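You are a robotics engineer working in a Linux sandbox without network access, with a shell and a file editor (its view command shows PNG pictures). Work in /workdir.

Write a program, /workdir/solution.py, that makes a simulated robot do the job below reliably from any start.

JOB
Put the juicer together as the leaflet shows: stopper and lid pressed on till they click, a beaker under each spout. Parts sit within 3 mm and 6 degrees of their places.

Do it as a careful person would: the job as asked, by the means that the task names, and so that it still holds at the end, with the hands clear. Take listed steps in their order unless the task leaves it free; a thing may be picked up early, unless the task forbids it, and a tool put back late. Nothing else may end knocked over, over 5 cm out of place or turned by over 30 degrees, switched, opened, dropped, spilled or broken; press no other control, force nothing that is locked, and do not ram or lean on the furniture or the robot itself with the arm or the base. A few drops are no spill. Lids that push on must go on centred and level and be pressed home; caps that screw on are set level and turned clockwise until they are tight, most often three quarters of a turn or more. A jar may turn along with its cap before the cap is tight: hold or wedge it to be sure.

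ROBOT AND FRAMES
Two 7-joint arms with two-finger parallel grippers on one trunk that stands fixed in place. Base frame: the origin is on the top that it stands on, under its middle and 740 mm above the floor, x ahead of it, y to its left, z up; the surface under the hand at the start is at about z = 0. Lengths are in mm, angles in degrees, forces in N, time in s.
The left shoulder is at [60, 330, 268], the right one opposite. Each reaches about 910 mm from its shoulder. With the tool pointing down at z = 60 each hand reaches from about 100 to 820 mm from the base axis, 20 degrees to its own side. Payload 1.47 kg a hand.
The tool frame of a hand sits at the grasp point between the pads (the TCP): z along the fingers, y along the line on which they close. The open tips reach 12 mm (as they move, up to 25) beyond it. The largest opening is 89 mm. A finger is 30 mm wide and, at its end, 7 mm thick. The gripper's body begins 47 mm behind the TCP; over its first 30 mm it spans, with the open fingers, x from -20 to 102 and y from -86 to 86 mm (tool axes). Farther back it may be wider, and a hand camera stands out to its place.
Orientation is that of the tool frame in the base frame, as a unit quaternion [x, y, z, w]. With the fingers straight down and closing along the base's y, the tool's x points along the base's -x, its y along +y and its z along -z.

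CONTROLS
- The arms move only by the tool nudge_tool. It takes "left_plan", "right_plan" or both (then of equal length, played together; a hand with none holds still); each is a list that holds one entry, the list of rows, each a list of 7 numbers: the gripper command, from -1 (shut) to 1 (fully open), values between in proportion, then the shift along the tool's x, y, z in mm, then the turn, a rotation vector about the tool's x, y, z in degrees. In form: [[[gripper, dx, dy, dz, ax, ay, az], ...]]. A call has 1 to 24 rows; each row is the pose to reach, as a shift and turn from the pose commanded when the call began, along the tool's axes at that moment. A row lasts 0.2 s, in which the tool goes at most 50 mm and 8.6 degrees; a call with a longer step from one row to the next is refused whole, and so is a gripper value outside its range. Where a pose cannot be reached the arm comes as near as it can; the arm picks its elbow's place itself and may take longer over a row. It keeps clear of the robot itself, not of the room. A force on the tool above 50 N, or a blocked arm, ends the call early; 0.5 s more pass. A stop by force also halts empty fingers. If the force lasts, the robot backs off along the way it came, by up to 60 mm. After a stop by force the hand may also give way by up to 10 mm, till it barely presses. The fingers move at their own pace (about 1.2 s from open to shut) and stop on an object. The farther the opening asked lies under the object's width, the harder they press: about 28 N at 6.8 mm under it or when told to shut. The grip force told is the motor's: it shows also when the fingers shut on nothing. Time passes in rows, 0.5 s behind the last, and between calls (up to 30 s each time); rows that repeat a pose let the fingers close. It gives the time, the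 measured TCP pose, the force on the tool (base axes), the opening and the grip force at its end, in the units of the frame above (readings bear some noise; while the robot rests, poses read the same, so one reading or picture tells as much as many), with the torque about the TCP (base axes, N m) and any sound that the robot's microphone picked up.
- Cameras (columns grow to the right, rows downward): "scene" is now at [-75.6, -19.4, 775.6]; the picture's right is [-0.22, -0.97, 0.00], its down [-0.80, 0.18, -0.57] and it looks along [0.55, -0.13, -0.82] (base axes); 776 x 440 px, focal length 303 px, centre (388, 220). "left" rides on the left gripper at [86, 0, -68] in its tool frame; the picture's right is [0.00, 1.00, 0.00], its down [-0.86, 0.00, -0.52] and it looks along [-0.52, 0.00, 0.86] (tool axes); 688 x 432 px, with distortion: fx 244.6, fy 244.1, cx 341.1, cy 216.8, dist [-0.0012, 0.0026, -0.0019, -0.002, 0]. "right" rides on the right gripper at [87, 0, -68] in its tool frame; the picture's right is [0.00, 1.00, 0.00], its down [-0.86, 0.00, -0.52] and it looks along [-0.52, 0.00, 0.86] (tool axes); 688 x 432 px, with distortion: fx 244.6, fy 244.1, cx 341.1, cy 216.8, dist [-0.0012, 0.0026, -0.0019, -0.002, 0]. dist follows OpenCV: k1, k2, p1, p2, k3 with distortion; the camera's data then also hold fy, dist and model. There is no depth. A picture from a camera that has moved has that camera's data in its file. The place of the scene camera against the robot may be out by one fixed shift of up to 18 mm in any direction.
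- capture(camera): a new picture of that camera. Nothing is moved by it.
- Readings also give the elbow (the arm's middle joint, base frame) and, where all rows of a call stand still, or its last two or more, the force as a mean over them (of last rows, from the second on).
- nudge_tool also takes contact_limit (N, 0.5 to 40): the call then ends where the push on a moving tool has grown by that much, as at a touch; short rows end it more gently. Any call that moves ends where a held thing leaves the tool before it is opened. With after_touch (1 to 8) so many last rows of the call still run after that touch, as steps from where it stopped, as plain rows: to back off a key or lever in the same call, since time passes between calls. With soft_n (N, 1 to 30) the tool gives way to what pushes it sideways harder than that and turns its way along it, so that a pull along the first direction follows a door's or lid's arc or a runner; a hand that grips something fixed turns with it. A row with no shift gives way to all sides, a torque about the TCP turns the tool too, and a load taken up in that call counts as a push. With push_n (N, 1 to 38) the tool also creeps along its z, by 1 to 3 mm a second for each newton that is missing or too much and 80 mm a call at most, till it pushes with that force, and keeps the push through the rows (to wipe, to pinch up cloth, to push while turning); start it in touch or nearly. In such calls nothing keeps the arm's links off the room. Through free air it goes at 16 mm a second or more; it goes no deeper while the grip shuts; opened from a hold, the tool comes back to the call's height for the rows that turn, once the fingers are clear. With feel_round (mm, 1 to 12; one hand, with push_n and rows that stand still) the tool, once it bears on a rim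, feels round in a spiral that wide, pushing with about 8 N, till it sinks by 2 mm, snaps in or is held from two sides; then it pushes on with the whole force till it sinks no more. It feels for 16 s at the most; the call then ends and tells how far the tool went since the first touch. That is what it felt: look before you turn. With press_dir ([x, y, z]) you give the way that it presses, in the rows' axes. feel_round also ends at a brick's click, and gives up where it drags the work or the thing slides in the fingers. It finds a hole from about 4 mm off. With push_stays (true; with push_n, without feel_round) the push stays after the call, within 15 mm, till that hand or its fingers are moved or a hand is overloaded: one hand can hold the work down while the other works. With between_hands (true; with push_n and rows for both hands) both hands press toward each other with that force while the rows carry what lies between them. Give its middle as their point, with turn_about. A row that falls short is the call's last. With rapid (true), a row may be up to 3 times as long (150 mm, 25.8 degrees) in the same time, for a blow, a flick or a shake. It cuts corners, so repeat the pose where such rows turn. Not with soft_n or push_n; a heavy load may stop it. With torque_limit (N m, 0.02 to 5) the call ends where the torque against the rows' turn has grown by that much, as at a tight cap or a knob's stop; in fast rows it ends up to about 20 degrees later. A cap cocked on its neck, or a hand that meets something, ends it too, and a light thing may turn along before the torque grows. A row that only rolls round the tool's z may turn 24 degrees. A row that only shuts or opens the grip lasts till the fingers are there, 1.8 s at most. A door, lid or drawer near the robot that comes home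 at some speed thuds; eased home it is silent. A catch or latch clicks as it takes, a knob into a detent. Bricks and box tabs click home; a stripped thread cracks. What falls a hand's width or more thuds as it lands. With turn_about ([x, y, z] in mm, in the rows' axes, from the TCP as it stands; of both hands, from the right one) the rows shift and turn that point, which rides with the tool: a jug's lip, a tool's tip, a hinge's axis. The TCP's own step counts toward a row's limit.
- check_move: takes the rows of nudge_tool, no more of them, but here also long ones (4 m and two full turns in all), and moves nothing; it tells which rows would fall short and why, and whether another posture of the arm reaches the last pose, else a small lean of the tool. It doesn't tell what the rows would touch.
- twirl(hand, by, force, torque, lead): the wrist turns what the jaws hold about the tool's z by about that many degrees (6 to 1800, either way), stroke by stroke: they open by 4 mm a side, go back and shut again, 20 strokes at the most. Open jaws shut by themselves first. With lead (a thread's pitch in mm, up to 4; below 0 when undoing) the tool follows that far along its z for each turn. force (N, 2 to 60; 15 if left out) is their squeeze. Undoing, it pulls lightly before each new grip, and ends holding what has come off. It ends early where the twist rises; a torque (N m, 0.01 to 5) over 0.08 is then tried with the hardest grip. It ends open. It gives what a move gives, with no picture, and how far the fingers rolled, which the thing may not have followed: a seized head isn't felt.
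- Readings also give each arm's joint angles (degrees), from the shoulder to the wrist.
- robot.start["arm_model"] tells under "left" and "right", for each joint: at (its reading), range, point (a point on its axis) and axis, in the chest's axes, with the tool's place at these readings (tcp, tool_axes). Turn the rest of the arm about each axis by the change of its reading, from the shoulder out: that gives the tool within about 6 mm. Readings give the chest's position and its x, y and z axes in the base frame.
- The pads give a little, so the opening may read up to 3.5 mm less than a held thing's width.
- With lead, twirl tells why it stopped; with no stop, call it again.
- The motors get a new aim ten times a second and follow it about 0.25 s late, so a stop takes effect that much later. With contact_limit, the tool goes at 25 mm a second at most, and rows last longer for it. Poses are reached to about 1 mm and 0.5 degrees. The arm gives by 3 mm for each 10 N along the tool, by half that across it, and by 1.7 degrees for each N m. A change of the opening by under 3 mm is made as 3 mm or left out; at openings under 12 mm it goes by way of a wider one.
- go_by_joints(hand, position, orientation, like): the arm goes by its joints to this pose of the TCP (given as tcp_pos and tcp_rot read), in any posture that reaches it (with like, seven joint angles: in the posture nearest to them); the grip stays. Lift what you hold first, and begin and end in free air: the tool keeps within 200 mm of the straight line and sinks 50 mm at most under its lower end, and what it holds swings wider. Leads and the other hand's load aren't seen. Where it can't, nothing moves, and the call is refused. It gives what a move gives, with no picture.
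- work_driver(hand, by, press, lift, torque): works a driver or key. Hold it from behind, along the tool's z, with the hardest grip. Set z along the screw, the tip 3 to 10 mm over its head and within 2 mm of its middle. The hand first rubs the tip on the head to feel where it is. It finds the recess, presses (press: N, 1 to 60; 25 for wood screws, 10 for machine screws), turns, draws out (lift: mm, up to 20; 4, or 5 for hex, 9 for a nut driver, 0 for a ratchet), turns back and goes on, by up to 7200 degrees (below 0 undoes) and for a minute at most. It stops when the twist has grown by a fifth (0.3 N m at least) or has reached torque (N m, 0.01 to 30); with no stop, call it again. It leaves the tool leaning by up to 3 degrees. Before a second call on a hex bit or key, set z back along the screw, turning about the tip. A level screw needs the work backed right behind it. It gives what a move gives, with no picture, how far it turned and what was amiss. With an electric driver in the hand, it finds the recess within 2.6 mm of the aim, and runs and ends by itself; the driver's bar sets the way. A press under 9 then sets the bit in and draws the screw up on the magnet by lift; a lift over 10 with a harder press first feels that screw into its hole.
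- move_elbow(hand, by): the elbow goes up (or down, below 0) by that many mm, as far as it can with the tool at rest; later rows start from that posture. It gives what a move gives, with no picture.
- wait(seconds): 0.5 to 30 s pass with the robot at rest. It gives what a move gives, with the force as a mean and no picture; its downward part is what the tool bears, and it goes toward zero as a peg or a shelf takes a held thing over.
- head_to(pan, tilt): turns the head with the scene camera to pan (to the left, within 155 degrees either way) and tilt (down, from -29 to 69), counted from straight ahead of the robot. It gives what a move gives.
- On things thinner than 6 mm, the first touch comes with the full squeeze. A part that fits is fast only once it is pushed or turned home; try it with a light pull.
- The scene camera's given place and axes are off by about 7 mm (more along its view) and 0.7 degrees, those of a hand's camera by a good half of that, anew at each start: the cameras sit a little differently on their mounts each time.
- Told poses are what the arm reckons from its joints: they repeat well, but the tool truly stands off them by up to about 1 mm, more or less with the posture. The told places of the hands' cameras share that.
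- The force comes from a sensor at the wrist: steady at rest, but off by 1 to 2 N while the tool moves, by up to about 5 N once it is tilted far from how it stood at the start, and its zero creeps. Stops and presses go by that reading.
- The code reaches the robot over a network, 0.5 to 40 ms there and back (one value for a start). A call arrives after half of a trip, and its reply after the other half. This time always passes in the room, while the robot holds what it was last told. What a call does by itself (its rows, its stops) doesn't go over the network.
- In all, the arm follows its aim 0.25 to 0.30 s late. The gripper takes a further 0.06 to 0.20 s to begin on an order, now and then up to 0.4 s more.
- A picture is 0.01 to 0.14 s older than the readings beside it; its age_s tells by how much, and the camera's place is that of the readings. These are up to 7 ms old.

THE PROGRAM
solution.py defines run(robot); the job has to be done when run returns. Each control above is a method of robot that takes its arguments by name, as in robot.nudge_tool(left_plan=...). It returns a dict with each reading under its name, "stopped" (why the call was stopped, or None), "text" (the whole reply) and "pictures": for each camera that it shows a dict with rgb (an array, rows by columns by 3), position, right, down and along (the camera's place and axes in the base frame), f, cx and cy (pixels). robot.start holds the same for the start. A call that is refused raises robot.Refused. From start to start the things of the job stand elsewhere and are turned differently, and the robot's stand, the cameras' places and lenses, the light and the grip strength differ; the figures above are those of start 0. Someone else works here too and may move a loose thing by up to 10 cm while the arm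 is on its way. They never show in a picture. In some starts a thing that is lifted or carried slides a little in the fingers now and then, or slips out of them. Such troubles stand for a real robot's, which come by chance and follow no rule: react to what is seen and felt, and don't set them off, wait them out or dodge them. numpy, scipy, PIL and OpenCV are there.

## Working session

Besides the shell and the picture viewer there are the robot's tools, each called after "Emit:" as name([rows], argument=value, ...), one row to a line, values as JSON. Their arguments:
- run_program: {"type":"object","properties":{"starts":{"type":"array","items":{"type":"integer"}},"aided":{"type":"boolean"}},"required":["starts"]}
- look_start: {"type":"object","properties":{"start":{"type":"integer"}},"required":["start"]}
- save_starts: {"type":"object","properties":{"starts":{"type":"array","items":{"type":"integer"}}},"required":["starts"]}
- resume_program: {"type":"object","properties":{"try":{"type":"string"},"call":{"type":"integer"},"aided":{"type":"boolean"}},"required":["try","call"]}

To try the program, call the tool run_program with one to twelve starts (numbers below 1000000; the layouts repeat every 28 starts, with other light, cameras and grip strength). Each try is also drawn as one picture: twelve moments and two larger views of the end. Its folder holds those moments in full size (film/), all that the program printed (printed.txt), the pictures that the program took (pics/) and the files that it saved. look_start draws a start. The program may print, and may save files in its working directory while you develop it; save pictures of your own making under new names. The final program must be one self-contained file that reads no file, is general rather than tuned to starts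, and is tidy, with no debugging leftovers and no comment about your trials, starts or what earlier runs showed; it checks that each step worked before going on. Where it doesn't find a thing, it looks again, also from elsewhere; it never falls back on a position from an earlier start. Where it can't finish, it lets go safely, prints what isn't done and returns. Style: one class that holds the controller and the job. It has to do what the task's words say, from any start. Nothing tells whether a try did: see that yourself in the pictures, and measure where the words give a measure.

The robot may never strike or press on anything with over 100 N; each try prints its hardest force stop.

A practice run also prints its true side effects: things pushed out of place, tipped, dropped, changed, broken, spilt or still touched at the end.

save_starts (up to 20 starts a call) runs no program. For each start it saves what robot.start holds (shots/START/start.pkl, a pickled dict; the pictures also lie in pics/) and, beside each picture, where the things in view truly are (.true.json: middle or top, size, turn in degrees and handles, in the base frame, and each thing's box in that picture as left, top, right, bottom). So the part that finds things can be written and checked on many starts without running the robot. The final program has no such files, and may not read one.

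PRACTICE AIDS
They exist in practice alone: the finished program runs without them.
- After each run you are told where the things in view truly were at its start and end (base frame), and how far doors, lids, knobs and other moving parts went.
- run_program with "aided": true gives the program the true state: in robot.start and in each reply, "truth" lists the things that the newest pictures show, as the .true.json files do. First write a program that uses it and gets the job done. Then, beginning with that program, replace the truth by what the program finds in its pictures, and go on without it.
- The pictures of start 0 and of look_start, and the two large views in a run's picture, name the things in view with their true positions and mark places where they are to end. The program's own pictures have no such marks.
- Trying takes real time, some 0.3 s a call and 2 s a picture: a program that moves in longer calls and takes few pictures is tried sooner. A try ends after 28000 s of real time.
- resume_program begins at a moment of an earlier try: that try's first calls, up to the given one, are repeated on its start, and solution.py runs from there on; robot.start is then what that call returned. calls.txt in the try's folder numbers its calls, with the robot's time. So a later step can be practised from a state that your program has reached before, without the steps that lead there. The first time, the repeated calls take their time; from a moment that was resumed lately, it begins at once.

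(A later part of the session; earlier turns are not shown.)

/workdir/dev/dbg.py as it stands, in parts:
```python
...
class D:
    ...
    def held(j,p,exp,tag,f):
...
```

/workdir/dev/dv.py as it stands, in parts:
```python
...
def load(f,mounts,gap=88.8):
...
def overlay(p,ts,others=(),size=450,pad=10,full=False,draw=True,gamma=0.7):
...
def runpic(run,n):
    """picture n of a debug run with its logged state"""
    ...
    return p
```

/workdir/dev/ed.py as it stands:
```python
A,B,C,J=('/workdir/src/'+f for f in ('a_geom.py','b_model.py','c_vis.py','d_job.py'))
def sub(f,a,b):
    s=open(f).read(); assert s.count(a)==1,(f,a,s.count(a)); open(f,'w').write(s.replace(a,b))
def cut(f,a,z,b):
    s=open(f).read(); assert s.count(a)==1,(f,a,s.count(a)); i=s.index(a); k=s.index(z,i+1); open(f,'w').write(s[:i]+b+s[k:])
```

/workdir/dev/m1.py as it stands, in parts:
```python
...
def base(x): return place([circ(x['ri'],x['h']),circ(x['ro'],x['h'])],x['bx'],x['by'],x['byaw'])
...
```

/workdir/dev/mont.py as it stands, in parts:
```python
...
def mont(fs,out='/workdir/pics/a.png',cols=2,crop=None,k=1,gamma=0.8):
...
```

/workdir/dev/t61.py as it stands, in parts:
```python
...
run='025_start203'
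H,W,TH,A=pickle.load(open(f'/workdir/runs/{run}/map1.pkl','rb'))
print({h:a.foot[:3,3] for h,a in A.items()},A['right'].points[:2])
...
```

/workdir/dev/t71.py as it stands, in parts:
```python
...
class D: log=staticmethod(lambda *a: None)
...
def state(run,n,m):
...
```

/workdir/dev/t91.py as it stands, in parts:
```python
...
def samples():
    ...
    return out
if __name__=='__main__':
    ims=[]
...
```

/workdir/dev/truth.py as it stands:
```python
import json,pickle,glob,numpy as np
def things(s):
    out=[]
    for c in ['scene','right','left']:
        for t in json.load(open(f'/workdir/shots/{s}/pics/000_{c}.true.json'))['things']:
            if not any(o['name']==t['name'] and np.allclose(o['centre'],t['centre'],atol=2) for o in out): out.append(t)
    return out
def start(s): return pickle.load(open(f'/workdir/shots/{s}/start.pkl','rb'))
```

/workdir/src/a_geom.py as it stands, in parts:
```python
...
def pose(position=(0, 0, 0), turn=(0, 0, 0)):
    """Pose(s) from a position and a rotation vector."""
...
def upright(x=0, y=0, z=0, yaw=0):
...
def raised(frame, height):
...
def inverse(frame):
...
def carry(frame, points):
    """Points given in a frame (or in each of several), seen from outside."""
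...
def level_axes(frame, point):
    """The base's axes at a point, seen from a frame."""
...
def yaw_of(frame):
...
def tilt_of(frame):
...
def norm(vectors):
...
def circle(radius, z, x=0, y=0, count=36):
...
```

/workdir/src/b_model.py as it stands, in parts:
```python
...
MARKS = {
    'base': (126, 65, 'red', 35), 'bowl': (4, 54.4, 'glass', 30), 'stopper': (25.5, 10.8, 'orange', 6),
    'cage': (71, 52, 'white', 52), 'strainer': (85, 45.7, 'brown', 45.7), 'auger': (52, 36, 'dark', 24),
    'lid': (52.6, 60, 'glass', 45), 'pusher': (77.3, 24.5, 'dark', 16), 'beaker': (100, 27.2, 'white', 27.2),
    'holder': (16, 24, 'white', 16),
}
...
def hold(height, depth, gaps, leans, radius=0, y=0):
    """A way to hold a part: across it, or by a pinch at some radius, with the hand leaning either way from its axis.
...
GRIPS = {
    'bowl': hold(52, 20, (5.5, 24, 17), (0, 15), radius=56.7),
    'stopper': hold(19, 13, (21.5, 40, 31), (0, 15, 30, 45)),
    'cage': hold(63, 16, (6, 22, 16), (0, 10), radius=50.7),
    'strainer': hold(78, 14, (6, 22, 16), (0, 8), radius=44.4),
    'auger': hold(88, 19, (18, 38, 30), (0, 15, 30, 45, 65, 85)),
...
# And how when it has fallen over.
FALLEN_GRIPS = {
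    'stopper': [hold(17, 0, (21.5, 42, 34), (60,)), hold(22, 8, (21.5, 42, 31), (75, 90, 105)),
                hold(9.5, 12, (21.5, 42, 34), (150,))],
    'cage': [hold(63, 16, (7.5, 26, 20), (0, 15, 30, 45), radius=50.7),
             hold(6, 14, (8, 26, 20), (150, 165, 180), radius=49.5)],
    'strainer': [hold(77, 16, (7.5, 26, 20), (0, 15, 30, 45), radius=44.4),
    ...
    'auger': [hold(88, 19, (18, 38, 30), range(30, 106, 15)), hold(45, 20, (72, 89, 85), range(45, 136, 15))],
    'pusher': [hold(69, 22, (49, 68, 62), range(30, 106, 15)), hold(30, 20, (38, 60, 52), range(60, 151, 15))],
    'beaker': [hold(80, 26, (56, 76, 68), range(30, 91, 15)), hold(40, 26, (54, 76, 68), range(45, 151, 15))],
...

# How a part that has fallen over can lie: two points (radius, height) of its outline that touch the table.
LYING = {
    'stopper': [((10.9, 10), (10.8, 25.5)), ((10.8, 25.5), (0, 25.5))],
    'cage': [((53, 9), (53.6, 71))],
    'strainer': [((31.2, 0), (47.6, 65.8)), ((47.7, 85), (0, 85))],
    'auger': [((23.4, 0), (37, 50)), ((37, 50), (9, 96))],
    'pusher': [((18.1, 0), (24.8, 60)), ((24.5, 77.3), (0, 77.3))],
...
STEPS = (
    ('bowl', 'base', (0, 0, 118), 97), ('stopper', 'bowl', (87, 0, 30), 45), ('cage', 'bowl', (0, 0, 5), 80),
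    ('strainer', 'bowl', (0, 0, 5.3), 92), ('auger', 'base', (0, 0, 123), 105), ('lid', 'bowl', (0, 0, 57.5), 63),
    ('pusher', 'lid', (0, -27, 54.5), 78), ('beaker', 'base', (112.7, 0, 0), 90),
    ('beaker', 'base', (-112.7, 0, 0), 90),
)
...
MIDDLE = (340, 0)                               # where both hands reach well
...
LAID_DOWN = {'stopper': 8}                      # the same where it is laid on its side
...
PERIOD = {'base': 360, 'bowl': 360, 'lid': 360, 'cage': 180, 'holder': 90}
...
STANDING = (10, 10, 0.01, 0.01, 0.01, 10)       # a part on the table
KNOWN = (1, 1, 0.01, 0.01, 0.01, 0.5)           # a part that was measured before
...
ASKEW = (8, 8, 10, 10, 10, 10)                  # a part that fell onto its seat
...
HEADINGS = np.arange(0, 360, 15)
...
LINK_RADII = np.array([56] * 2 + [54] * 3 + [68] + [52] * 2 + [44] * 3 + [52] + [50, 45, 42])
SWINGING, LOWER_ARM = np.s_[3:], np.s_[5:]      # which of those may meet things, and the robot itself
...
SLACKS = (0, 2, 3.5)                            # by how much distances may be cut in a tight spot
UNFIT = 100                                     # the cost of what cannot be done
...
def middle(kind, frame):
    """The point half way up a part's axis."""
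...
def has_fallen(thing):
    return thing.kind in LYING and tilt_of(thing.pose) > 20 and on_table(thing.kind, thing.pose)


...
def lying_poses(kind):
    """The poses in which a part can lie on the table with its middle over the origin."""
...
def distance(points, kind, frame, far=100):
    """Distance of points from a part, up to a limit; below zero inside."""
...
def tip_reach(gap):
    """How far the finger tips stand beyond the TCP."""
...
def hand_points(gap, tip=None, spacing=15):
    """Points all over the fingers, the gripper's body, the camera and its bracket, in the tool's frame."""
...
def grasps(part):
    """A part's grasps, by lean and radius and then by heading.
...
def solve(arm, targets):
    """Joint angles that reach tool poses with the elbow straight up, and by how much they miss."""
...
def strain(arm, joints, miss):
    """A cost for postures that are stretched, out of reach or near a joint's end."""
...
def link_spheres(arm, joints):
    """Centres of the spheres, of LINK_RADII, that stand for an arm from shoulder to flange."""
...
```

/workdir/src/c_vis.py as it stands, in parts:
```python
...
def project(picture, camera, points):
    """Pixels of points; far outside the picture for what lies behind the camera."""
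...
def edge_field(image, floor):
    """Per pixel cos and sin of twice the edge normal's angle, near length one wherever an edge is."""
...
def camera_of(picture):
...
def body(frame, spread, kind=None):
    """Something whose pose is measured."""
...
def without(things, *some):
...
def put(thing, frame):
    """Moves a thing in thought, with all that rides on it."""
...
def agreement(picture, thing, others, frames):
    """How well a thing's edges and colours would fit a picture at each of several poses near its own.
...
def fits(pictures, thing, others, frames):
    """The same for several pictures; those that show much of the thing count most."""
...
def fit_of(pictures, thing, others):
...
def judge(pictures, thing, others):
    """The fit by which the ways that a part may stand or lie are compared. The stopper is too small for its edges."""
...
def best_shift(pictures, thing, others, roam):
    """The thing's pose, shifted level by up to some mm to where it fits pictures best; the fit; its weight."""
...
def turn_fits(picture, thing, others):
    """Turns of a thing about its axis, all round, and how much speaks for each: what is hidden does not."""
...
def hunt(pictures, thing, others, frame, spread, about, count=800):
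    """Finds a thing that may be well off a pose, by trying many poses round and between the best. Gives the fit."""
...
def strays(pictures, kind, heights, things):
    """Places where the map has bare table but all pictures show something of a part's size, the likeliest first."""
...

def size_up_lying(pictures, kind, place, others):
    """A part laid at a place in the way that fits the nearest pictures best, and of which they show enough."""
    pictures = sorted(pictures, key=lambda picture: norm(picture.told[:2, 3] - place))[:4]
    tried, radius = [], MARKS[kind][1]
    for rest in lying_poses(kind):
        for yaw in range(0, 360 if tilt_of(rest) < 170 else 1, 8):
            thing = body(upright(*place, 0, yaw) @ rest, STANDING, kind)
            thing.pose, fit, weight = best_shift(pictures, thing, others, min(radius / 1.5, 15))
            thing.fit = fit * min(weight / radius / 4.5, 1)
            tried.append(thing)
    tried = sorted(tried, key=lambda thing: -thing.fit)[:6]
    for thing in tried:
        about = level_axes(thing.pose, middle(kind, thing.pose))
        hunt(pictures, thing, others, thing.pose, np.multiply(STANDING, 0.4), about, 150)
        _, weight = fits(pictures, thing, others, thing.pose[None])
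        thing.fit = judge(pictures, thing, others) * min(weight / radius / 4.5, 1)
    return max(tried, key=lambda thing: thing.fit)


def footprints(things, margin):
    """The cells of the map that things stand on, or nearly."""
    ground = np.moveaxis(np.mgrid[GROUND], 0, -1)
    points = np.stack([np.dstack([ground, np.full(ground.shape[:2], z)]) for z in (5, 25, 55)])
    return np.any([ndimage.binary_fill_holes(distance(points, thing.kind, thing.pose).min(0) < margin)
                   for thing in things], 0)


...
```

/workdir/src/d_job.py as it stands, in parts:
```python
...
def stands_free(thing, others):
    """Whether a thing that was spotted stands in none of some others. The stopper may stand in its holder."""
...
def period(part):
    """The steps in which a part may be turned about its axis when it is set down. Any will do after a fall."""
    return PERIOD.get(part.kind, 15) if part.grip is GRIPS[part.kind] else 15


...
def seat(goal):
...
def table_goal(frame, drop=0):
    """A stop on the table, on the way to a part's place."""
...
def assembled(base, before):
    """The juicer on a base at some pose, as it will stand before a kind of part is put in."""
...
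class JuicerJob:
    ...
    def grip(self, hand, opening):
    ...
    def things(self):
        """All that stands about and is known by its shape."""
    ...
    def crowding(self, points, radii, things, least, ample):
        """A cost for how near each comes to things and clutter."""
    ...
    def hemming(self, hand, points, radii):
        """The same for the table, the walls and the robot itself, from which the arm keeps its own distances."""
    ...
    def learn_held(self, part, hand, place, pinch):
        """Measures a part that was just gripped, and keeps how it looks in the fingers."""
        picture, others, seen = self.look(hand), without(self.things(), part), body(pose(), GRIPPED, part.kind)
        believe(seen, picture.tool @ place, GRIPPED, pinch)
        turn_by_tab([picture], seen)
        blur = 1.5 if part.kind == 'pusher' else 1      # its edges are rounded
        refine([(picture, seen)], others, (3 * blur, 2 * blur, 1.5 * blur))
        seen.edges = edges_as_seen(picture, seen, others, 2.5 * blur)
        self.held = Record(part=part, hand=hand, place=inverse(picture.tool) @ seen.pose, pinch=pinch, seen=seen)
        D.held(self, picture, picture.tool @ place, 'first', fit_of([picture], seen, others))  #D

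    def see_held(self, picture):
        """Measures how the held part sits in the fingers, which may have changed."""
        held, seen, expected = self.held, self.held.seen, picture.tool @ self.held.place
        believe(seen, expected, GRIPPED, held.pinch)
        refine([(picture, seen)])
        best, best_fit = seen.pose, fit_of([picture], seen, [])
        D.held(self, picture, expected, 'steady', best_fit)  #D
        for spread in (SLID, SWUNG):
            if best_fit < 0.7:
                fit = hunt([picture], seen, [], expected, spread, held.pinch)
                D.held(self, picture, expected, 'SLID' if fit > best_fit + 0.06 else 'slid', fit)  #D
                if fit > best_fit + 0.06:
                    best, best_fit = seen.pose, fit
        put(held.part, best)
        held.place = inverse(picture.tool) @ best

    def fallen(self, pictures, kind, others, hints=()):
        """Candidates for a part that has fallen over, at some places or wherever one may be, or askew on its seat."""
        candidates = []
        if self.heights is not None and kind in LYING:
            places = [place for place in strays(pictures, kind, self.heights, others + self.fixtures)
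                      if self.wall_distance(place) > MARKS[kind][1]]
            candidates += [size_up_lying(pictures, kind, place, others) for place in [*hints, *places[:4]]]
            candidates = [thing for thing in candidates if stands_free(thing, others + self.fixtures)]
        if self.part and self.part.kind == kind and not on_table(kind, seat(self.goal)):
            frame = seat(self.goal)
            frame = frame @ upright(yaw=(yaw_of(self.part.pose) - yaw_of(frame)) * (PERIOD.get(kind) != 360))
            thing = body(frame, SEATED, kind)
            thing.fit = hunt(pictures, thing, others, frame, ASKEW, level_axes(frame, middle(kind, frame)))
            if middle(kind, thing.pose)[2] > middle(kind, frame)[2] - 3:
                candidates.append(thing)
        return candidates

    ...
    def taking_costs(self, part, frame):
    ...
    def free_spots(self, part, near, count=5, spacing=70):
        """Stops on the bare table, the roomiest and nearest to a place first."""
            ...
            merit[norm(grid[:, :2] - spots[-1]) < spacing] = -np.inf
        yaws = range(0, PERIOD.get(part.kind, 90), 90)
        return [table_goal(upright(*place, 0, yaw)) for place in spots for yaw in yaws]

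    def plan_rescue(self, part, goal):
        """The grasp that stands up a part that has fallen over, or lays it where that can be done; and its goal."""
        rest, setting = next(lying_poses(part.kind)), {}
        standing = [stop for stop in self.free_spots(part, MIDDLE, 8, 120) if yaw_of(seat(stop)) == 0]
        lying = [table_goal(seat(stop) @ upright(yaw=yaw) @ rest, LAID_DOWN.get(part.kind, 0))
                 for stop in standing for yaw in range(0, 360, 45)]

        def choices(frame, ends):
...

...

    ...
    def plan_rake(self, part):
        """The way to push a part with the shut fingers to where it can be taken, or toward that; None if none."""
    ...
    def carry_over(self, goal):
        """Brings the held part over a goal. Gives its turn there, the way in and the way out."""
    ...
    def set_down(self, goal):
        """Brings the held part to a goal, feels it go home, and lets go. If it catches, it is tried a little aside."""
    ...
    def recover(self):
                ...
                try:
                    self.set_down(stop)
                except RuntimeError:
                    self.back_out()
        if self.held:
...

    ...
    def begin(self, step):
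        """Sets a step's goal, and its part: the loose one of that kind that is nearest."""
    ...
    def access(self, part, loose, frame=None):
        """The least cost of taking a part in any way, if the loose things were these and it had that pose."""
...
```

View /tmp/o.png

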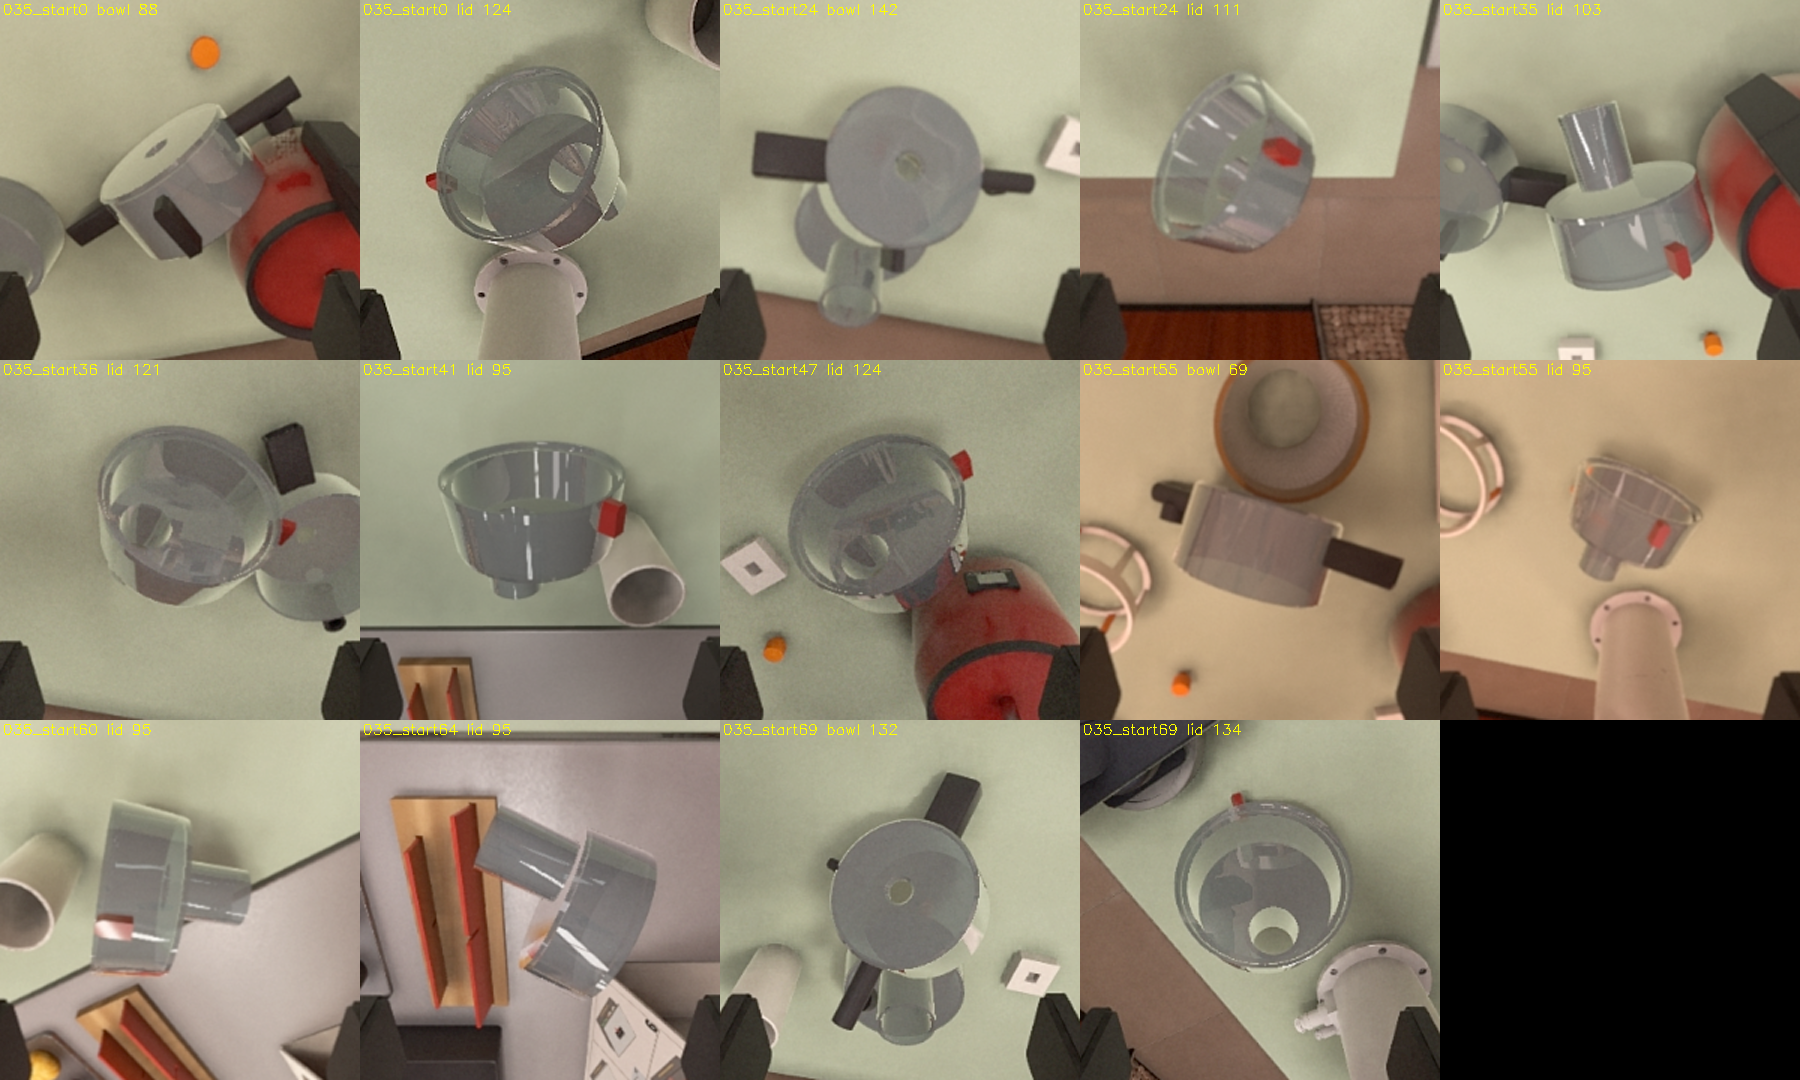

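```bash
cd /workdir/dev; cat > t92.py <<'E'
from dv import *
from t91 import samples
import dv
RIMS={'bowl':((57.8,0),(58.5,62)),'lid':((64.5,0),(60.1,52.6))}
for k in RIMS: LYING[k]=[RIMS[k]]
BLUR=float(os.environ.get('BLUR',2)); FLOOR=float(os.environ.get('FLOOR',1.5))
def size_up_leaning(pictures,kind,place,others,verbose=False):
    pictures = sorted(pictures, key=lambda picture: norm(picture.told[:2, 3] - place))[:4]
    points=np.vstack([circle(*rim,count=24) for rim in RIMS[kind]]); centre=points.mean(0)
    steps=np.cross(points,(0,0,0.26))
    rims=body(pose(),STANDING); rims.edges=points,steps
    soft=[Record(**{**vars(p),'field':edge_field(cv2.GaussianBlur(p.image,(0,0),BLUR),FLOOR)*(p.free>0)[...,None]}) for p in pictures]
    tried=[]
    shifts=upright(*np.mgrid[-48:48:17j,-48:48:17j].reshape(2,-1))
    for tilt in range(24,181,12):
        for yaw in np.arange(0,360,12/max(np.sin(np.radians(tilt)),0.01)):
            frame=upright(*place,0,yaw)@pose(turn=(0,tilt,0))@pose(-centre)
            frames=shifts@raised(frame,-carry(frame,points)[:,2].min())
            fit=fits(soft,rims,[],frames)[0]; tried.append((fit.max(),frames[fit.argmax()]))
    tried.sort(key=lambda e:-e[0]); out=[]
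    for f0,frame in tried[:8]:
        f1=hunt(soft,rims,[],frame,(4,4,4,5,5,0.01),pose(centre),200); f2=hunt(pictures,rims,[],rims.pose,(2,2,2,2,2,0.01),pose(centre),150)
        thing=body(rims.pose,STANDING,kind)
        yaws,fit=np.mean([turn_fits(p,thing,others) for p in pictures],0)
        thing.fit=hunt(pictures,thing,others,thing.pose@upright(yaw=yaws[fit.argmax()]),(2,2,2,2,2,3),pose(centre),150)
        out.append(thing)
        if verbose: print('     ',round(f0,2),round(f1,2),round(f2,2),round(thing.fit,2),middle(kind,thing.pose),round(tilt_of(thing.pose)))
    return max(out,key=lambda t:t.fit)
BB={'bowl':(1,8,31),'lid':(0,5.5,57.5)}
if __name__=='__main__':
    ims=[]; S=samples(); sel=[int(a) for a in sys.argv[1:]] or range(len(S))
    for i in sel:
        run,kind,ns,tr=S[i]
        ps=[runpic(run,n) for n in ns]; others=[t for t in ps[0].things if t.kind!=kind]
        H=pickle.load(open(f'/workdir/runs/{run}/map1.pkl','rb'))[0]
        fx=[body(upright(),KNOWN,'post'),body(upright(60,330),KNOWN,'column'),body(upright(60,-330),KNOWN,'column')]
        st=strays(ps,kind,H,others+fx); d=[round(float(norm(s-tr['centre'][:2]))) for s in st[:5]]
        place=st[int(np.argmin(d))] if d and min(d)<70 else np.array(tr['centre'][:2])+20
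        t0=time.time(); t=size_up_leaning(ps,kind,place,others,len(sel)<4)
        print(i,run,kind,'strays',d,'fit',round(t.fit,2),'err',carry(t.pose,np.array([BB[kind]]))[0]-tr['centre'],'tilt',round(tilt_of(t.pose)),tr['tilt'],round(time.time()-t0),'s',flush=True)
        ims.append(overlay(ps[0],[t],others,size=350))
    mont(ims,'/tmp/o.png',5)
E
OMP_NUM_THREADS=1 python3 t92.py
```

```text
0 035_start0 bowl strays [24, 344, 303, 288, 281] fit 0.58 err [ 1.01 -0.06 -0.76] tilt 87 88 17 s
1 035_start0 lid strays [24] fit 0.63 err [-0.51  0.54  0.29] tilt 124 124 10 s
2 035_start24 bowl strays [26, 394, 327, 257, 318] fit 0.55 err [ 2.38 -2.7   0.21] tilt 142 142 14 s
3 035_start24 lid strays [44, 489] fit 0.45 err [-0.15 -1.61  1.15] tilt 111 111 9 s
4 035_start35 lid strays [13, 247, 198, 298, 306] fit 0.55 err [-1.18 -0.48  1.25] tilt 102 103 8 s
5 035_start36 lid strays [28] fit 0.55 err [-2.33 -0.2  -1.21] tilt 121 121 8 s
6 035_start41 lid strays [33, 381, 259, 239, 350] fit 0.46 err [-0.17 -0.35 -0.26] tilt 94 95 10 s
7 035_start47 lid strays [29, 387] fit 0.63 err [-0.1  -0.34  0.64] tilt 124 124 7 s
8 035_start55 bowl strays [94, 346, 413, 34, 338] fit 0.5 err [ 1.05 -0.51  0.57] tilt 69 69 11 s
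9 035_start55 lid strays [19, 495, 387, 510, 408] fit 0.24 err [20.6   2.62 15.85] tilt 17 95 8 s
10 035_start60 lid strays [21] fit 0.24 err [15.8  18.7  22.99] tilt 34 95 6 s
11 035_start64 lid strays [487, 357, 462, 578] fit 0.21 err [15.14 79.47 29.4 ] tilt 65 95 7 s
12 035_start69 bowl strays [19, 335] fit 0.56 err [-0.58 -0.12 -1.48] tilt 131 132 12 s
13 035_start69 lid strays [22, 225] fit 0.62 err [ 0.73 -0.04 -0.96] tilt 133 134 8 s
```

```bash
cd /workdir/dev; OMP_NUM_THREADS=1 python3 t92.py 9 10; python3 - <<'E'
from t92 import *
S=samples(); ims=[]
for i in (9,10):
    run,kind,ns,tr=S[i]
    for n in ns:
        p=runpic(run,n); c=project(p,camera_of(p),np.array([tr['centre']]))[0].astype(int)
        im=cv2.copyMakeBorder(p.rgb[...,::-1],150,150,150,150,0)[c[1]+50:c[1]+250,c[0]+50:c[0]+250]; ims.append(cv2.resize(im,None,fx=1.5,fy=1.5,interpolation=cv2.INTER_CUBIC))
        f=norm(edge_field(cv2.GaussianBlur(p.image,(0,0),BLUR),FLOOR)); im=cv2.copyMakeBorder(np.uint8(255*f),150,150,150,150,0)[c[1]+50:c[1]+250,c[0]+50:c[0]+250]; ims.append(cv2.cvtColor(cv2.resize(im,None,fx=1.5,fy=1.5),cv2.COLOR_GRAY2BGR))
mont(ims,'/tmp/o.png',6)
E
```

```text
      0.38 0.4 0.33 0.24 [ 220.32 -275.72   81.13] 17
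      0.36 0.4 0.34 0.21 [ 242.46 -279.31   82.14] 42
      0.36 0.37 0.29 0.19 [ 216.73 -277.89   79.13] 21
      0.34 0.37 0.29 0.24 [ 211.57 -281.81   33.54] 143
      0.34 0.41 0.29 0.11 [ 251.55 -272.75   82.34] 33
      0.33 0.38 0.3 0.13 [ 248.12 -274.74   79.89] 35
      0.33 0.39 0.31 0.18 [ 232.62 -277.46   24.15] 157
      0.33 0.33 0.27 0.18 [ 220.45 -279.71   32.56] 144
9 035_start55 lid strays [19, 495, 387, 510, 408] fit 0.24 err [20.6   2.62 15.85] tilt 17 95 10 s
      0.32 0.35 0.28 0.19 [ 496.89 -738.95    2.09] 166
      0.32 0.34 0.33 0.22 [ 489.37 -749.68   -6.34] 176
      0.31 0.35 0.32 0.2 [ 488.24 -740.87    5.33] 165
      0.31 0.34 0.3 0.1 [ 479.77 -772.96   87.39] 29
      0.31 0.38 0.33 0.18 [ 490.01 -760.89   80.54] 15
      0.3 0.34 0.3 0.2 [ 488.43 -762.74   76.99] 16
      0.3 0.35 0.3 0.24 [ 513.58 -730.54   89.57] 34
      0.29 0.36 0.28 0.2 [ 500.34 -746.5     7.92] 177
10 035_start60 lid strays [21] fit 0.24 err [15.8  18.7  22.99] tilt 34 95 7 s
```

View /tmp/o.png

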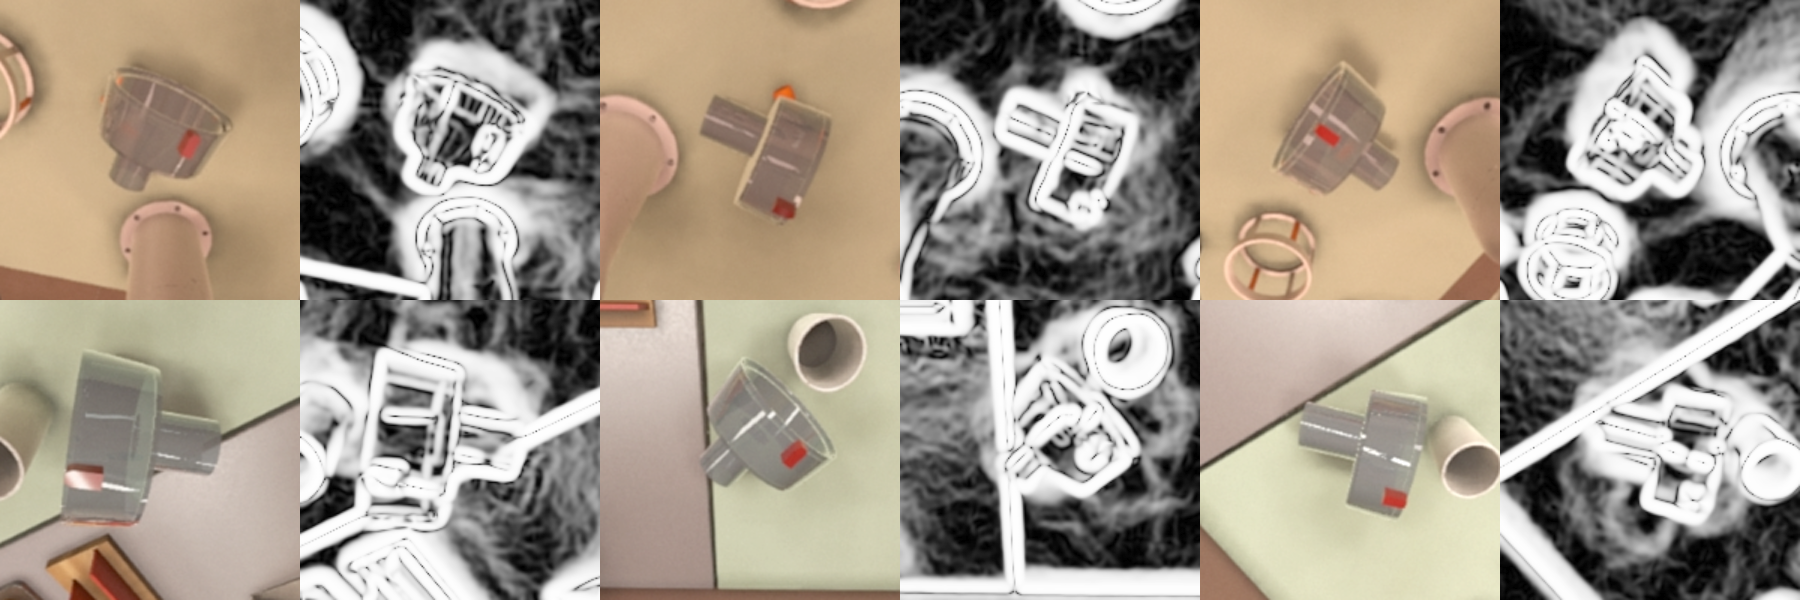

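```bash
cd /workdir/dev; python3 - <<'E'
s=open('t92.py').read()
a=s.index('def size_up_leaning'); b=s.index("BB={")
s=s[:a]+'''NS=int(os.environ.get('NS',8))
def size_up_leaning(pictures,kind,place,others,verbose=False):
    pictures = sorted(pictures, key=lambda picture: norm(picture.told[:2, 3] - place))[:4]
    radius=MARKS[kind][1]; centre=np.array([0,0,29.]); cup=np.vstack([circle(60,z) for z in (0,56)])
    soft=[Record(**{**vars(p),'field':edge_field(cv2.GaussianBlur(p.image,(0,0),BLUR),FLOOR)}) for p in pictures]
    tried=[]
    for tilt in range(23,180,12):
        for yaw in np.arange(0,360,12/np.sin(np.radians(tilt))):
            frame=upright(*place,0,yaw)@pose(turn=(tilt,0,0))@pose(-centre)
            thing=body(raised(frame,-carry(frame,cup)[:,2].min()),STANDING,kind)
            thing.pose,thing.fit,_=best_shift(soft,thing,others,42); tried.append(thing)
    tried=sorted(tried,key=lambda t:-t.fit)[:NS]
    for thing in tried:
        f0=thing.fit
        f1=hunt(soft,thing,others,thing.pose,(4,4,4,5,5,5),pose(centre),150)
        yaws,fit=np.mean([turn_fits(p,thing,others) for p in pictures],0)
        thing.fit=hunt(pictures,thing,others,thing.pose@upright(yaw=yaws[fit.argmax()]),(3,3,3,3,3,3),pose(centre),200)
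        if verbose: print('     ',round(f0,2),round(f1,2),round(thing.fit,2),middle(kind,thing.pose),round(tilt_of(thing.pose)))
    if not verbose: print('   ',[round(float(t.fit),2) for t in tried])
    return max(tried,key=lambda t:t.fit)
'''+s[b:]
open('t92.py','w').write(s)
E
OMP_NUM_THREADS=1 python3 t92.py
```

```text
    [0.59, 0.4, 0.59, 0.59, 0.38, 0.36, 0.41, 0.59]
0 035_start0 bowl strays [24, 344, 303, 288, 281] fit 0.59 err [ 0.92 -0.04 -0.65] tilt 87 88 24 s
    [0.62, 0.62, 0.3, 0.62, 0.29, 0.27, 0.29, 0.28]
1 035_start0 lid strays [24] fit 0.62 err [-0.53  0.49  0.53] tilt 124 124 15 s
    [0.47, 0.48, 0.55, 0.58, 0.55, 0.47, 0.55, 0.57]
2 035_start24 bowl strays [26, 394, 327, 257, 318] fit 0.58 err [ 1.33 -2.18  1.89] tilt 140 142 26 s
    [0.46, 0.46, 0.12, 0.47, 0.45, 0.2, 0.19, 0.17]
3 035_start24 lid strays [44, 489] fit 0.47 err [-0.24 -1.06  0.76] tilt 111 111 13 s
    [0.55, 0.55, 0.28, 0.55, 0.28, 0.28, 0.15, 0.41]
4 035_start35 lid strays [13, 247, 198, 298, 306] fit 0.55 err [-1.19 -0.49  1.25] tilt 102 103 17 s
    [0.54, 0.51, 0.54, 0.26, 0.26, 0.25, 0.29, 0.53]
5 035_start36 lid strays [28] fit 0.54 err [-2.13  0.19 -0.94] tilt 121 121 18 s
    [0.25, 0.47, 0.26, 0.23, 0.26, 0.25, 0.23, 0.21]
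6 035_start41 lid strays [33, 381, 259, 239, 350] fit 0.47 err [ 0.16 -0.31 -0.39] tilt 94 95 20 s
    [0.63, 0.63, 0.63, 0.2, 0.22, 0.22, 0.21, 0.17]
7 035_start47 lid strays [29, 387] fit 0.63 err [-0.06 -0.35  0.56] tilt 124 124 14 s
    [0.5, 0.37, 0.22, 0.15, 0.14, 0.36, 0.18, 0.14]
8 035_start55 bowl strays [94, 346, 413, 34, 338] fit 0.5 err [ 1.22 -0.63  0.8 ] tilt 69 69 32 s
    [0.52, 0.52, 0.53, 0.21, 0.23, 0.52, 0.2, 0.21]
9 035_start55 lid strays [19, 495, 387, 510, 408] fit 0.53 err [-0.58 -1.01  1.24] tilt 94 95 22 s
    [0.48, 0.56, 0.36, 0.21, 0.19, 0.21, 0.18, 0.35]
10 035_start60 lid strays [21] fit 0.56 err [0.09 0.54 0.06] tilt 94 95 17 s
    [0.24, 0.26, 0.17, 0.37, 0.19, 0.25, 0.2, 0.18]
11 035_start64 lid strays [487, 357, 462, 578] fit 0.37 err [0.01 0.8  1.58] tilt 94 95 14 s
    [0.23, 0.29, 0.26, 0.56, 0.23, 0.2, 0.43, 0.29]
12 035_start69 bowl strays [19, 335] fit 0.56 err [-0.57 -0.32 -0.98] tilt 132 132 27 s
    [0.62, 0.58, 0.61, 0.63, 0.62, 0.61, 0.31, 0.37]
13 035_start69 lid strays [22, 225] fit 0.63 err [ 0.89 -0.09 -0.94] tilt 133 134 13 s
```

```bash
cd /workdir; PYTHONPATH=dev python3 - <<'E'
from ed import *
sub(B,"""FALLEN_GRIPS = {
    'stopper'""","""FALLEN_GRIPS = {
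    'bowl': [hold(52, 20, (5.5, 24, 17), (0, 15, 30, 45), radius=56.7)],
    'stopper'""")
sub(B,"""    'pusher': [hold(69, 22,""","""    'lid': [hold(97, 28, (47, 68, 60), range(45, 121, 15), y=-28)],
    'pusher': [hold(69, 22,""")
sub(B,"# How a part that has fallen over can lie: two points","# How a round part that has fallen over can lie: two points")
sub(B,"return thing.kind in LYING and tilt_of","return thing.kind in FALLEN_GRIPS and tilt_of")
cut(C,"def size_up_lying(","def footprints(",'''def credit(pictures, thing, others):
    """The fit of a part that has fallen, which counts less where the pictures show little of it."""
    _, weight = fits(pictures, thing, others, thing.pose[None])
    return judge(pictures, thing, others) * min(weight / MARKS[thing.kind][1] / 4.5, 1)


def size_up_lying(pictures, kind, place, others):
    """A round part laid at a place in the way that fits the pictures best."""
    tried, radius = [], MARKS[kind][1]
    for rest in lying_poses(kind):
        for yaw in range(0, 360 if tilt_of(rest) < 170 else 1, 8):
            thing = body(upright(*place, 0, yaw) @ rest, STANDING, kind)
            thing.pose, fit, weight = best_shift(pictures, thing, others, min(radius / 1.5, 15))
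            thing.fit = fit * min(weight / radius / 4.5, 1)
            tried.append(thing)
    tried = sorted(tried, key=lambda thing: -thing.fit)[:6]
    for thing in tried:
        about = level_axes(thing.pose, middle(kind, thing.pose))
        hunt(pictures, thing, others, thing.pose, np.multiply(STANDING, 0.4), about, 150)
        thing.fit = credit(pictures, thing, others)
    return max(tried, key=lambda thing: thing.fit)


def size_up_leaning(pictures, kind, place, others):
    """The same for the bowl or the lid, whose cup touches the table at any slant. The search begins in a blur."""
    blurred = [Record(**vars(picture)) for picture in pictures]
    for picture in blurred:
        picture.field = edge_field(cv2.GaussianBlur(picture.image, (0, 0), 2), 1.5)
    tried, centre, cup = [], upright(z=29), np.vstack([circle(60, 0), circle(60, 56)])
    for tilt in range(11, 180, 12):
        for yaw in np.arange(0, 360, 12 / np.sin(np.radians(tilt))):
            frame = upright(*place, 0, yaw) @ pose(turn=(tilt, 0, 0)) @ inverse(centre)
            thing = body(raised(frame, -carry(frame, cup)[:, 2].min()), STANDING, kind)
            thing.pose, fit, weight = best_shift(blurred, thing, others, 42)
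            thing.fit = fit * min(weight / 270, 1)
            tried.append(thing)
    tried = sorted(tried, key=lambda thing: -thing.fit)[:10]
    for thing in tried:
        hunt(blurred, thing, others, thing.pose, np.full(6, 4.5), centre, 150)
        yaws, fit = np.mean([turn_fits(picture, thing, others) for picture in pictures], 0)
        hunt(pictures, thing, others, thing.pose @ upright(yaw=yaws[fit.argmax()]), np.full(6, 3), centre, 200)
        thing.fit = credit(pictures, thing, others)
    return max(tried, key=lambda thing: thing.fit)


''')
sub(J,'''        if self.heights is not None and kind in LYING:
''','''        if self.heights is not None and kind in FALLEN_GRIPS:
''')
sub(J,'''            candidates += [size_up_lying(pictures, kind, place, others) for place in [*hints, *places[:4]]]
''','''            for place in [*hints, *places[:4]]:
                near = sorted(pictures, key=lambda picture: norm(picture.told[:2, 3] - place))[:4]
                candidates.append((size_up_lying if kind in LYING else size_up_leaning)(near, kind, place, others))
''')
sub(J,'''            thing.fit = hunt(pictures, thing, others, frame, ASKEW, level_axes(frame, middle(kind, frame)))
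''','''            hunt(pictures, thing, others, frame, ASKEW, level_axes(frame, middle(kind, frame)))
            thing.fit = credit(pictures, thing, others)
''')
sub(J,'''    """The steps in which a part may be turned about its axis when it is set down. Any will do after a fall."""
    return PERIOD.get(part.kind, 15) if part.grip is GRIPS[part.kind] else 15
''','''    """The steps in which a part may be turned about its axis when it is set down; any for a cage that fell."""
    return 15 if part.kind in LYING and part.grip is not GRIPS[part.kind] else PERIOD.get(part.kind, 15)
''')
sub(J,'''        rest, setting = next(lying_poses(part.kind)), {}
        standing = [stop for stop in self.free_spots(part, MIDDLE, 8, 120) if yaw_of(seat(stop)) == 0]
        lying = [table_goal(seat(stop) @ upright(yaw=yaw) @ rest, LAID_DOWN.get(part.kind, 0))
                 for stop in standing for yaw in range(0, 360, 45)]
''','''        standing, setting = self.free_spots(part, MIDDLE, 8, 120), {}
        lying = [table_goal(seat(stop) @ upright(yaw=yaw) @ rest, LAID_DOWN.get(part.kind, 0))
                 for rest in list(lying_poses(part.kind))[:1] for stop in standing for yaw in range(0, 360, 45)]
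''')
sub(J,"yaws = range(0, PERIOD.get(part.kind, 90), 90)","yaws = range(0, period(part), 90)")
E
grep -n "period(\|free_spots(" src/d_job.py; sed -n 296,306p src/c_vis.py
```

```text
27:def period(part):
71:    setting = np.min([np.roll(setting, turn // 15, -1) for turn in range(0, 360, period(part))], 0)
577:    def free_spots(self, part, near, count=5, spacing=70):
588:        yaws = range(0, period(part), 90)
593:        standing, setting = self.free_spots(part, MIDDLE, 8, 120), {}
628:        for stop in self.free_spots(part, MIDDLE) if max(taking.min(), setting.min()) < UNFIT else ():
785:        turns = np.arange(0, 360, period(part))
920:        for stop in self.free_spots(self.held.part, self.tool(self.hand)[:2, 3]) if self.held else ():
1019:            for stop in self.free_spots(part, MIDDLE):
    found = pixels + normals * offset[:, None]
    weight = (merit[best] > 0) * np.maximum(aligned(picture, found, normals), 0) ** 2 * np.minimum(length / 6, 1)
    keep = weight > 0.02
    return points[keep], found[keep], normals[keep], weight[keep]


def edges_as_seen(picture, thing, others, reach):
    """A thing's edge pieces, each moved to where a picture shows it. They hold as long as it is seen from there."""
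    points, found, normals, weight = match(picture, thing, others, reach)
    camera = inverse(thing.pose) @ camera_of(picture)
    scale = carry(inverse(camera), points)[:, 2:] / picture.focal
```

```bash
cd /workdir; PYTHONPATH=dev python3 - <<'E'
from ed import *
sub(J,"yaws = range(0, period(part), 90)","yaws = range(0, PERIOD.get(part.kind, 90), 90)")
sub(J,"""        self.held = Record(part=part, hand=hand, place=inverse(picture.tool) @ seen.pose, pinch=pinch, seen=seen)
""","""        self.held = Record(part=part, hand=hand, place=inverse(picture.tool) @ seen.pose, pinch=pinch, seen=seen,
                           dangles=False)
""")
sub(J,"""        best, best_fit = seen.pose, fit_of([picture], seen, [])
        D.held(self, picture, expected, 'steady', best_fit)  #D
""","""        best, ((best_fit,), weight) = seen.pose, agreement(picture, seen, [], seen.pose[None])
        D.held(self, picture, expected, 'steady', best_fit)  #D
""")
sub(J,"""        put(held.part, best)
        held.place = inverse(picture.tool) @ best
""","""        held.dangles = best_fit < 0.35 and weight > 400
        if held.dangles:
            raise RuntimeError(f'the {held.part.kind} has slid far in the fingers')
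        put(held.part, best)
        held.place = inverse(picture.tool) @ best
""")
sub(J,"""                try:
                    self.set_down(stop)
                except RuntimeError:""","""                try:
                    if self.held.dangles:
                        self.carry_over(stop)
                        break
                    self.set_down(stop)
                except RuntimeError:""")
E
cd dev; cat > t93.py <<'E'
from t71 import *
from t91 import samples
S=samples()
for i in [int(a) for a in sys.argv[1:]] or range(len(S)):
    run,kind,ns,tr=S[i]; j=state(run,ns[0],1); ps=[runpic(run,n) for n in ns]
    step=next(s for s in STEPS if s[0]==kind)
    if kind=='lid':
        done=[s[0] for s in STEPS[:5]]; j.loose=[t for t in j.loose if t.kind not in done]
        for s,t in zip(STEPS,assembled(j.base.pose,'lid')[1:]): j.placed[s]=t; j.base.riders.append(t)
    part=j.begin(step); t0=time.time(); f=f'/tmp/lean{i}.pkl'
    if os.path.exists(f): put(part,pickle.load(open(f,'rb')))
    else:
        put(part,size_up_leaning(ps,kind,np.array(tr['centre'][:2])+15,[t for t in ps[0].things if t.kind!=kind]).pose); pickle.dump(part.pose,open(f,'wb'))
    for j.slack in SLACKS[:2]:
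        g,goal=j.plan_rescue(part,j.goal)
        if g.cost<UNFIT: break
    print(i,run,kind,middle(kind,part.pose),round(tilt_of(part.pose)),'free',stands_free(part,without(j.things(),part)+j.fixtures),'cost',round(g.cost,1),end=' ')
    if g.cost<UNFIT: part.grip=g.grip; print(g.hand,'lean',grasps(part).leans[g.index],'head',HEADINGS[g.index%24],'final',goal.final,end=' ')
    else:
        print('access',round(j.access(part,j.loose)),end=' '); p=j.plan_rake(part); print('rake',p and (round(p.cost),(p.end-part.pose)[:2,3]),end=' ')
    print(round(time.time()-t0),'s',flush=True)
E
export OMP_NUM_THREADS=1; (python3 t93.py 0 1 2 3 4 5 6 > /tmp/a.txt 2>&1 &  python3 t93.py 7 8 9 10 11 12 13 > /tmp/b.txt 2>&1; wait); cat /tmp/a.txt /tmp/b.txt
```

```text
0 035_start0 bowl [ 451. -239.   58.] 87 free True cost inf access 196 rake (20, array([-30.,   0.])) 52 s
1 035_start0 lid [ 190. -423.   47.] 124 free True cost inf access 217 rake (6, array([-35., -61.])) 31 s
2 035_start24 bowl [ 526. -546.   62.] 141 free False cost inf access 306 rake None 39 s
3 035_start24 lid [ -30. -671.   54.] 110 free True cost inf access 289 rake None 21 s
4 035_start35 lid [ 194. -635.   60.] 102 free True cost 48.9 right lean 75 head 60 final True 27 s
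5 035_start36 lid [ 441. -121.   50.] 121 free True cost inf access 210 rake (45, array([-66.,  24.])) 41 s
6 035_start41 lid [ 424. -606.   58.] 94 free True cost inf access 209 rake (9, array([-35.,  61.])) 30 s
7 035_start47 lid [ 343. -258.   47.] 124 free True cost inf access 210 rake (6, array([-54., -45.])) 35 s
8 035_start55 bowl [386. -56.  66.] 70 free False cost 60.8 right lean 0 head 315 final False 38 s
9 035_start55 lid [ 201. -273.   62.] 94 free True cost inf access 214 rake (7, array([-12.,  69.])) 31 s
10 035_start60 lid [ 502. -751.   60.] 94 free True cost inf access 300 rake None 24 s
11 035_start64 lid [ 435. -610.   60.] 94 free True cost inf access 214 rake None 22 s
12 035_start69 bowl [ 349. -503.   63.] 132 free True cost inf access 210 rake (9, array([-35., -61.])) 42 s
13 035_start69 lid [  17. -162.   39.] 133 free True cost inf access 212 rake (4, array([-15., -26.])) 26 s
```

```bash
cd /workdir/dev; cat > t94.py <<'E'
from t71 import *
from t91 import samples
S=samples()
def setup(i):
    run,kind,ns,tr=S[i]; j=state(run,ns[0],1); step=next(s for s in STEPS if s[0]==kind)
    if kind=='lid':
        done=[s[0] for s in STEPS[:5]]; j.loose=[t for t in j.loose if t.kind not in done]
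        for s,t in zip(STEPS,assembled(j.base.pose,'lid')[1:]): j.placed[s]=t; j.base.riders.append(t)
    part=j.begin(step); put(part,pickle.load(open(f'/tmp/lean{i}.pkl','rb'))); return j,part
if __name__=='__main__':
  for i in map(int,sys.argv[1:]):
    j,part=setup(i); print(i,part.pose[:3,3],part.pose[:3,2]*100,part.pose[:3,1]*100)
    for part.grip in FALLEN_GRIPS[part.kind]:
        c=j.taking_costs(part,part.pose); o=grasps(part); T=part.pose@o.tools; shell=hand_points(part.grip.come,tip_reach(part.grip.width)); th=without(j.things(),part)
        h='right'; arm=j.arms[h]
        for k in np.argsort(T[:,2,2])[:10]:
            t=T[k][None]; q,miss=solve(arm,t); sp=link_spheres(arm,q); pts=carry(t,shell)
            print('  lean',o.leans[k],'head',HEADINGS[k%24],round(c[0,k]),'z',t[0,:3,2]*100,'strain',strain(arm,q,miss),'link',j.crowding(sp[:,SWINGING],LINK_RADII[SWINGING],th,6,30),j.hemming(h,sp[:,LOWER_ARM],LINK_RADII[LOWER_ARM]),'hand',j.crowding(pts,0,th,1,12),j.hemming(h,pts,0),'minz',pts[...,2].min().round(),'rub',distance(pts,part.kind,part.pose).min().round(1))
E
python3 t94.py 6 9
```

```text
6 [ 422. -549.   63.] [   3. -100.   -7.] [69. -4. 72.]
  lean 90 head 135 352 z [   2.    7. -100.] strain [0.] link [0.] [0.] hand [248.] [0.] minz 19.0 rub 1.3
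  lean -90 head 315 345 z [   2.    7. -100.] strain [0.] link [0.] [0.] hand [5.] [0.] minz 19.0 rub -13.6
  lean -105 head 315 213 z [  3. -19. -98.] strain [0.] link [0.] [0.] hand [112.] [0.] minz 18.0 rub -11.3
  lean 105 head 135 228 z [  3. -19. -98.] strain [0.] link [0.] [0.] hand [123.] [0.] minz 18.0 rub -17.1
  lean -90 head 300 216 z [-24.   7. -97.] strain [0.] link [0.] [0.] hand [113.] [3.] minz 11.0 rub -17.7
  lean 90 head 120 462 z [-24.   7. -97.] strain [0.] link [0.] [0.] hand [354.] [3.] minz 11.0 rub -3.0
  lean -90 head 330 325 z [ 28.   8. -96.] strain [112.] link [0.] [0.] hand [2.] [4.] minz 9.0 rub -7.9
  lean 90 head 150 353 z [ 28.   8. -96.] strain [0.] link [0.] [0.] hand [245.] [4.] minz 9.0 rub 7.3
  lean -105 head 300 217 z [-22. -19. -96.] strain [0.] link [0.] [0.] hand [113.] [4.] minz 9.0 rub -14.1
  lean 105 head 120 232 z [-22. -19. -96.] strain [0.] link [0.] [0.] hand [124.] [4.] minz 9.0 rub -18.5
9 [ 258. -282.   66.] [-99.  14.  -7.] [-10. -23.  97.]
  lean -90 head 285 364 z [   7.   -3. -100.] strain [132.] link [1034.] [707.] hand [0.] [162.] minz 17.0 rub -21.0
  lean 90 head 105 369 z [   7.   -3. -100.] strain [132.] link [1035.] [707.] hand [0.] [162.] minz 17.0 rub -5.5
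  lean -105 head 285 319 z [-19.   1. -98.] strain [109.] link [0.] [272.] hand [0.] [119.] minz 15.0 rub -14.1
  lean 105 head 105 328 z [-19.   1. -98.] strain [112.] link [0.] [272.] hand [0.] [153.] minz 15.0 rub -20.9
  lean 90 head 90 392 z [ 10.  23. -97.] strain [143.] link [1061.] [743.] hand [0.] [254.] minz 8.0 rub -6.9
  lean -90 head 270 368 z [ 10.  23. -97.] strain [134.] link [1061.] [743.] hand [0.] [207.] minz 8.0 rub -21.0
  lean 90 head 120 322 z [  3. -28. -96.] strain [109.] link [0.] [250.] hand [0.] [125.] minz 7.0 rub -3.0
  lean -90 head 300 318 z [  3. -28. -96.] strain [109.] link [0.] [249.] hand [0.] [125.] minz 7.0 rub -17.7
  lean -105 head 270 327 z [-16.  26. -95.] strain [114.] link [232.] [404.] hand [0.] [144.] minz 6.0 rub -14.1
  lean 105 head 90 375 z [-16.  26. -95.] strain [135.] link [231.] [404.] hand [0.] [257.] minz 6.0 rub -22.5
```

```bash
cd /workdir/dev; python3 - <<'E'
from t94 import *
ims=[]
for i in (13,6,10,7):
    run,kind,ns,tr=S[i]; f=pickle.load(open(f'/tmp/lean{i}.pkl','rb')); p=runpic(run,ns[0])
    ims.append(overlay(p,[body(f,STANDING,kind)],size=800,draw=i!=13 and i!=6))
mont(ims,'/tmp/o.png',2)
E
```

```text
(no output)
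```

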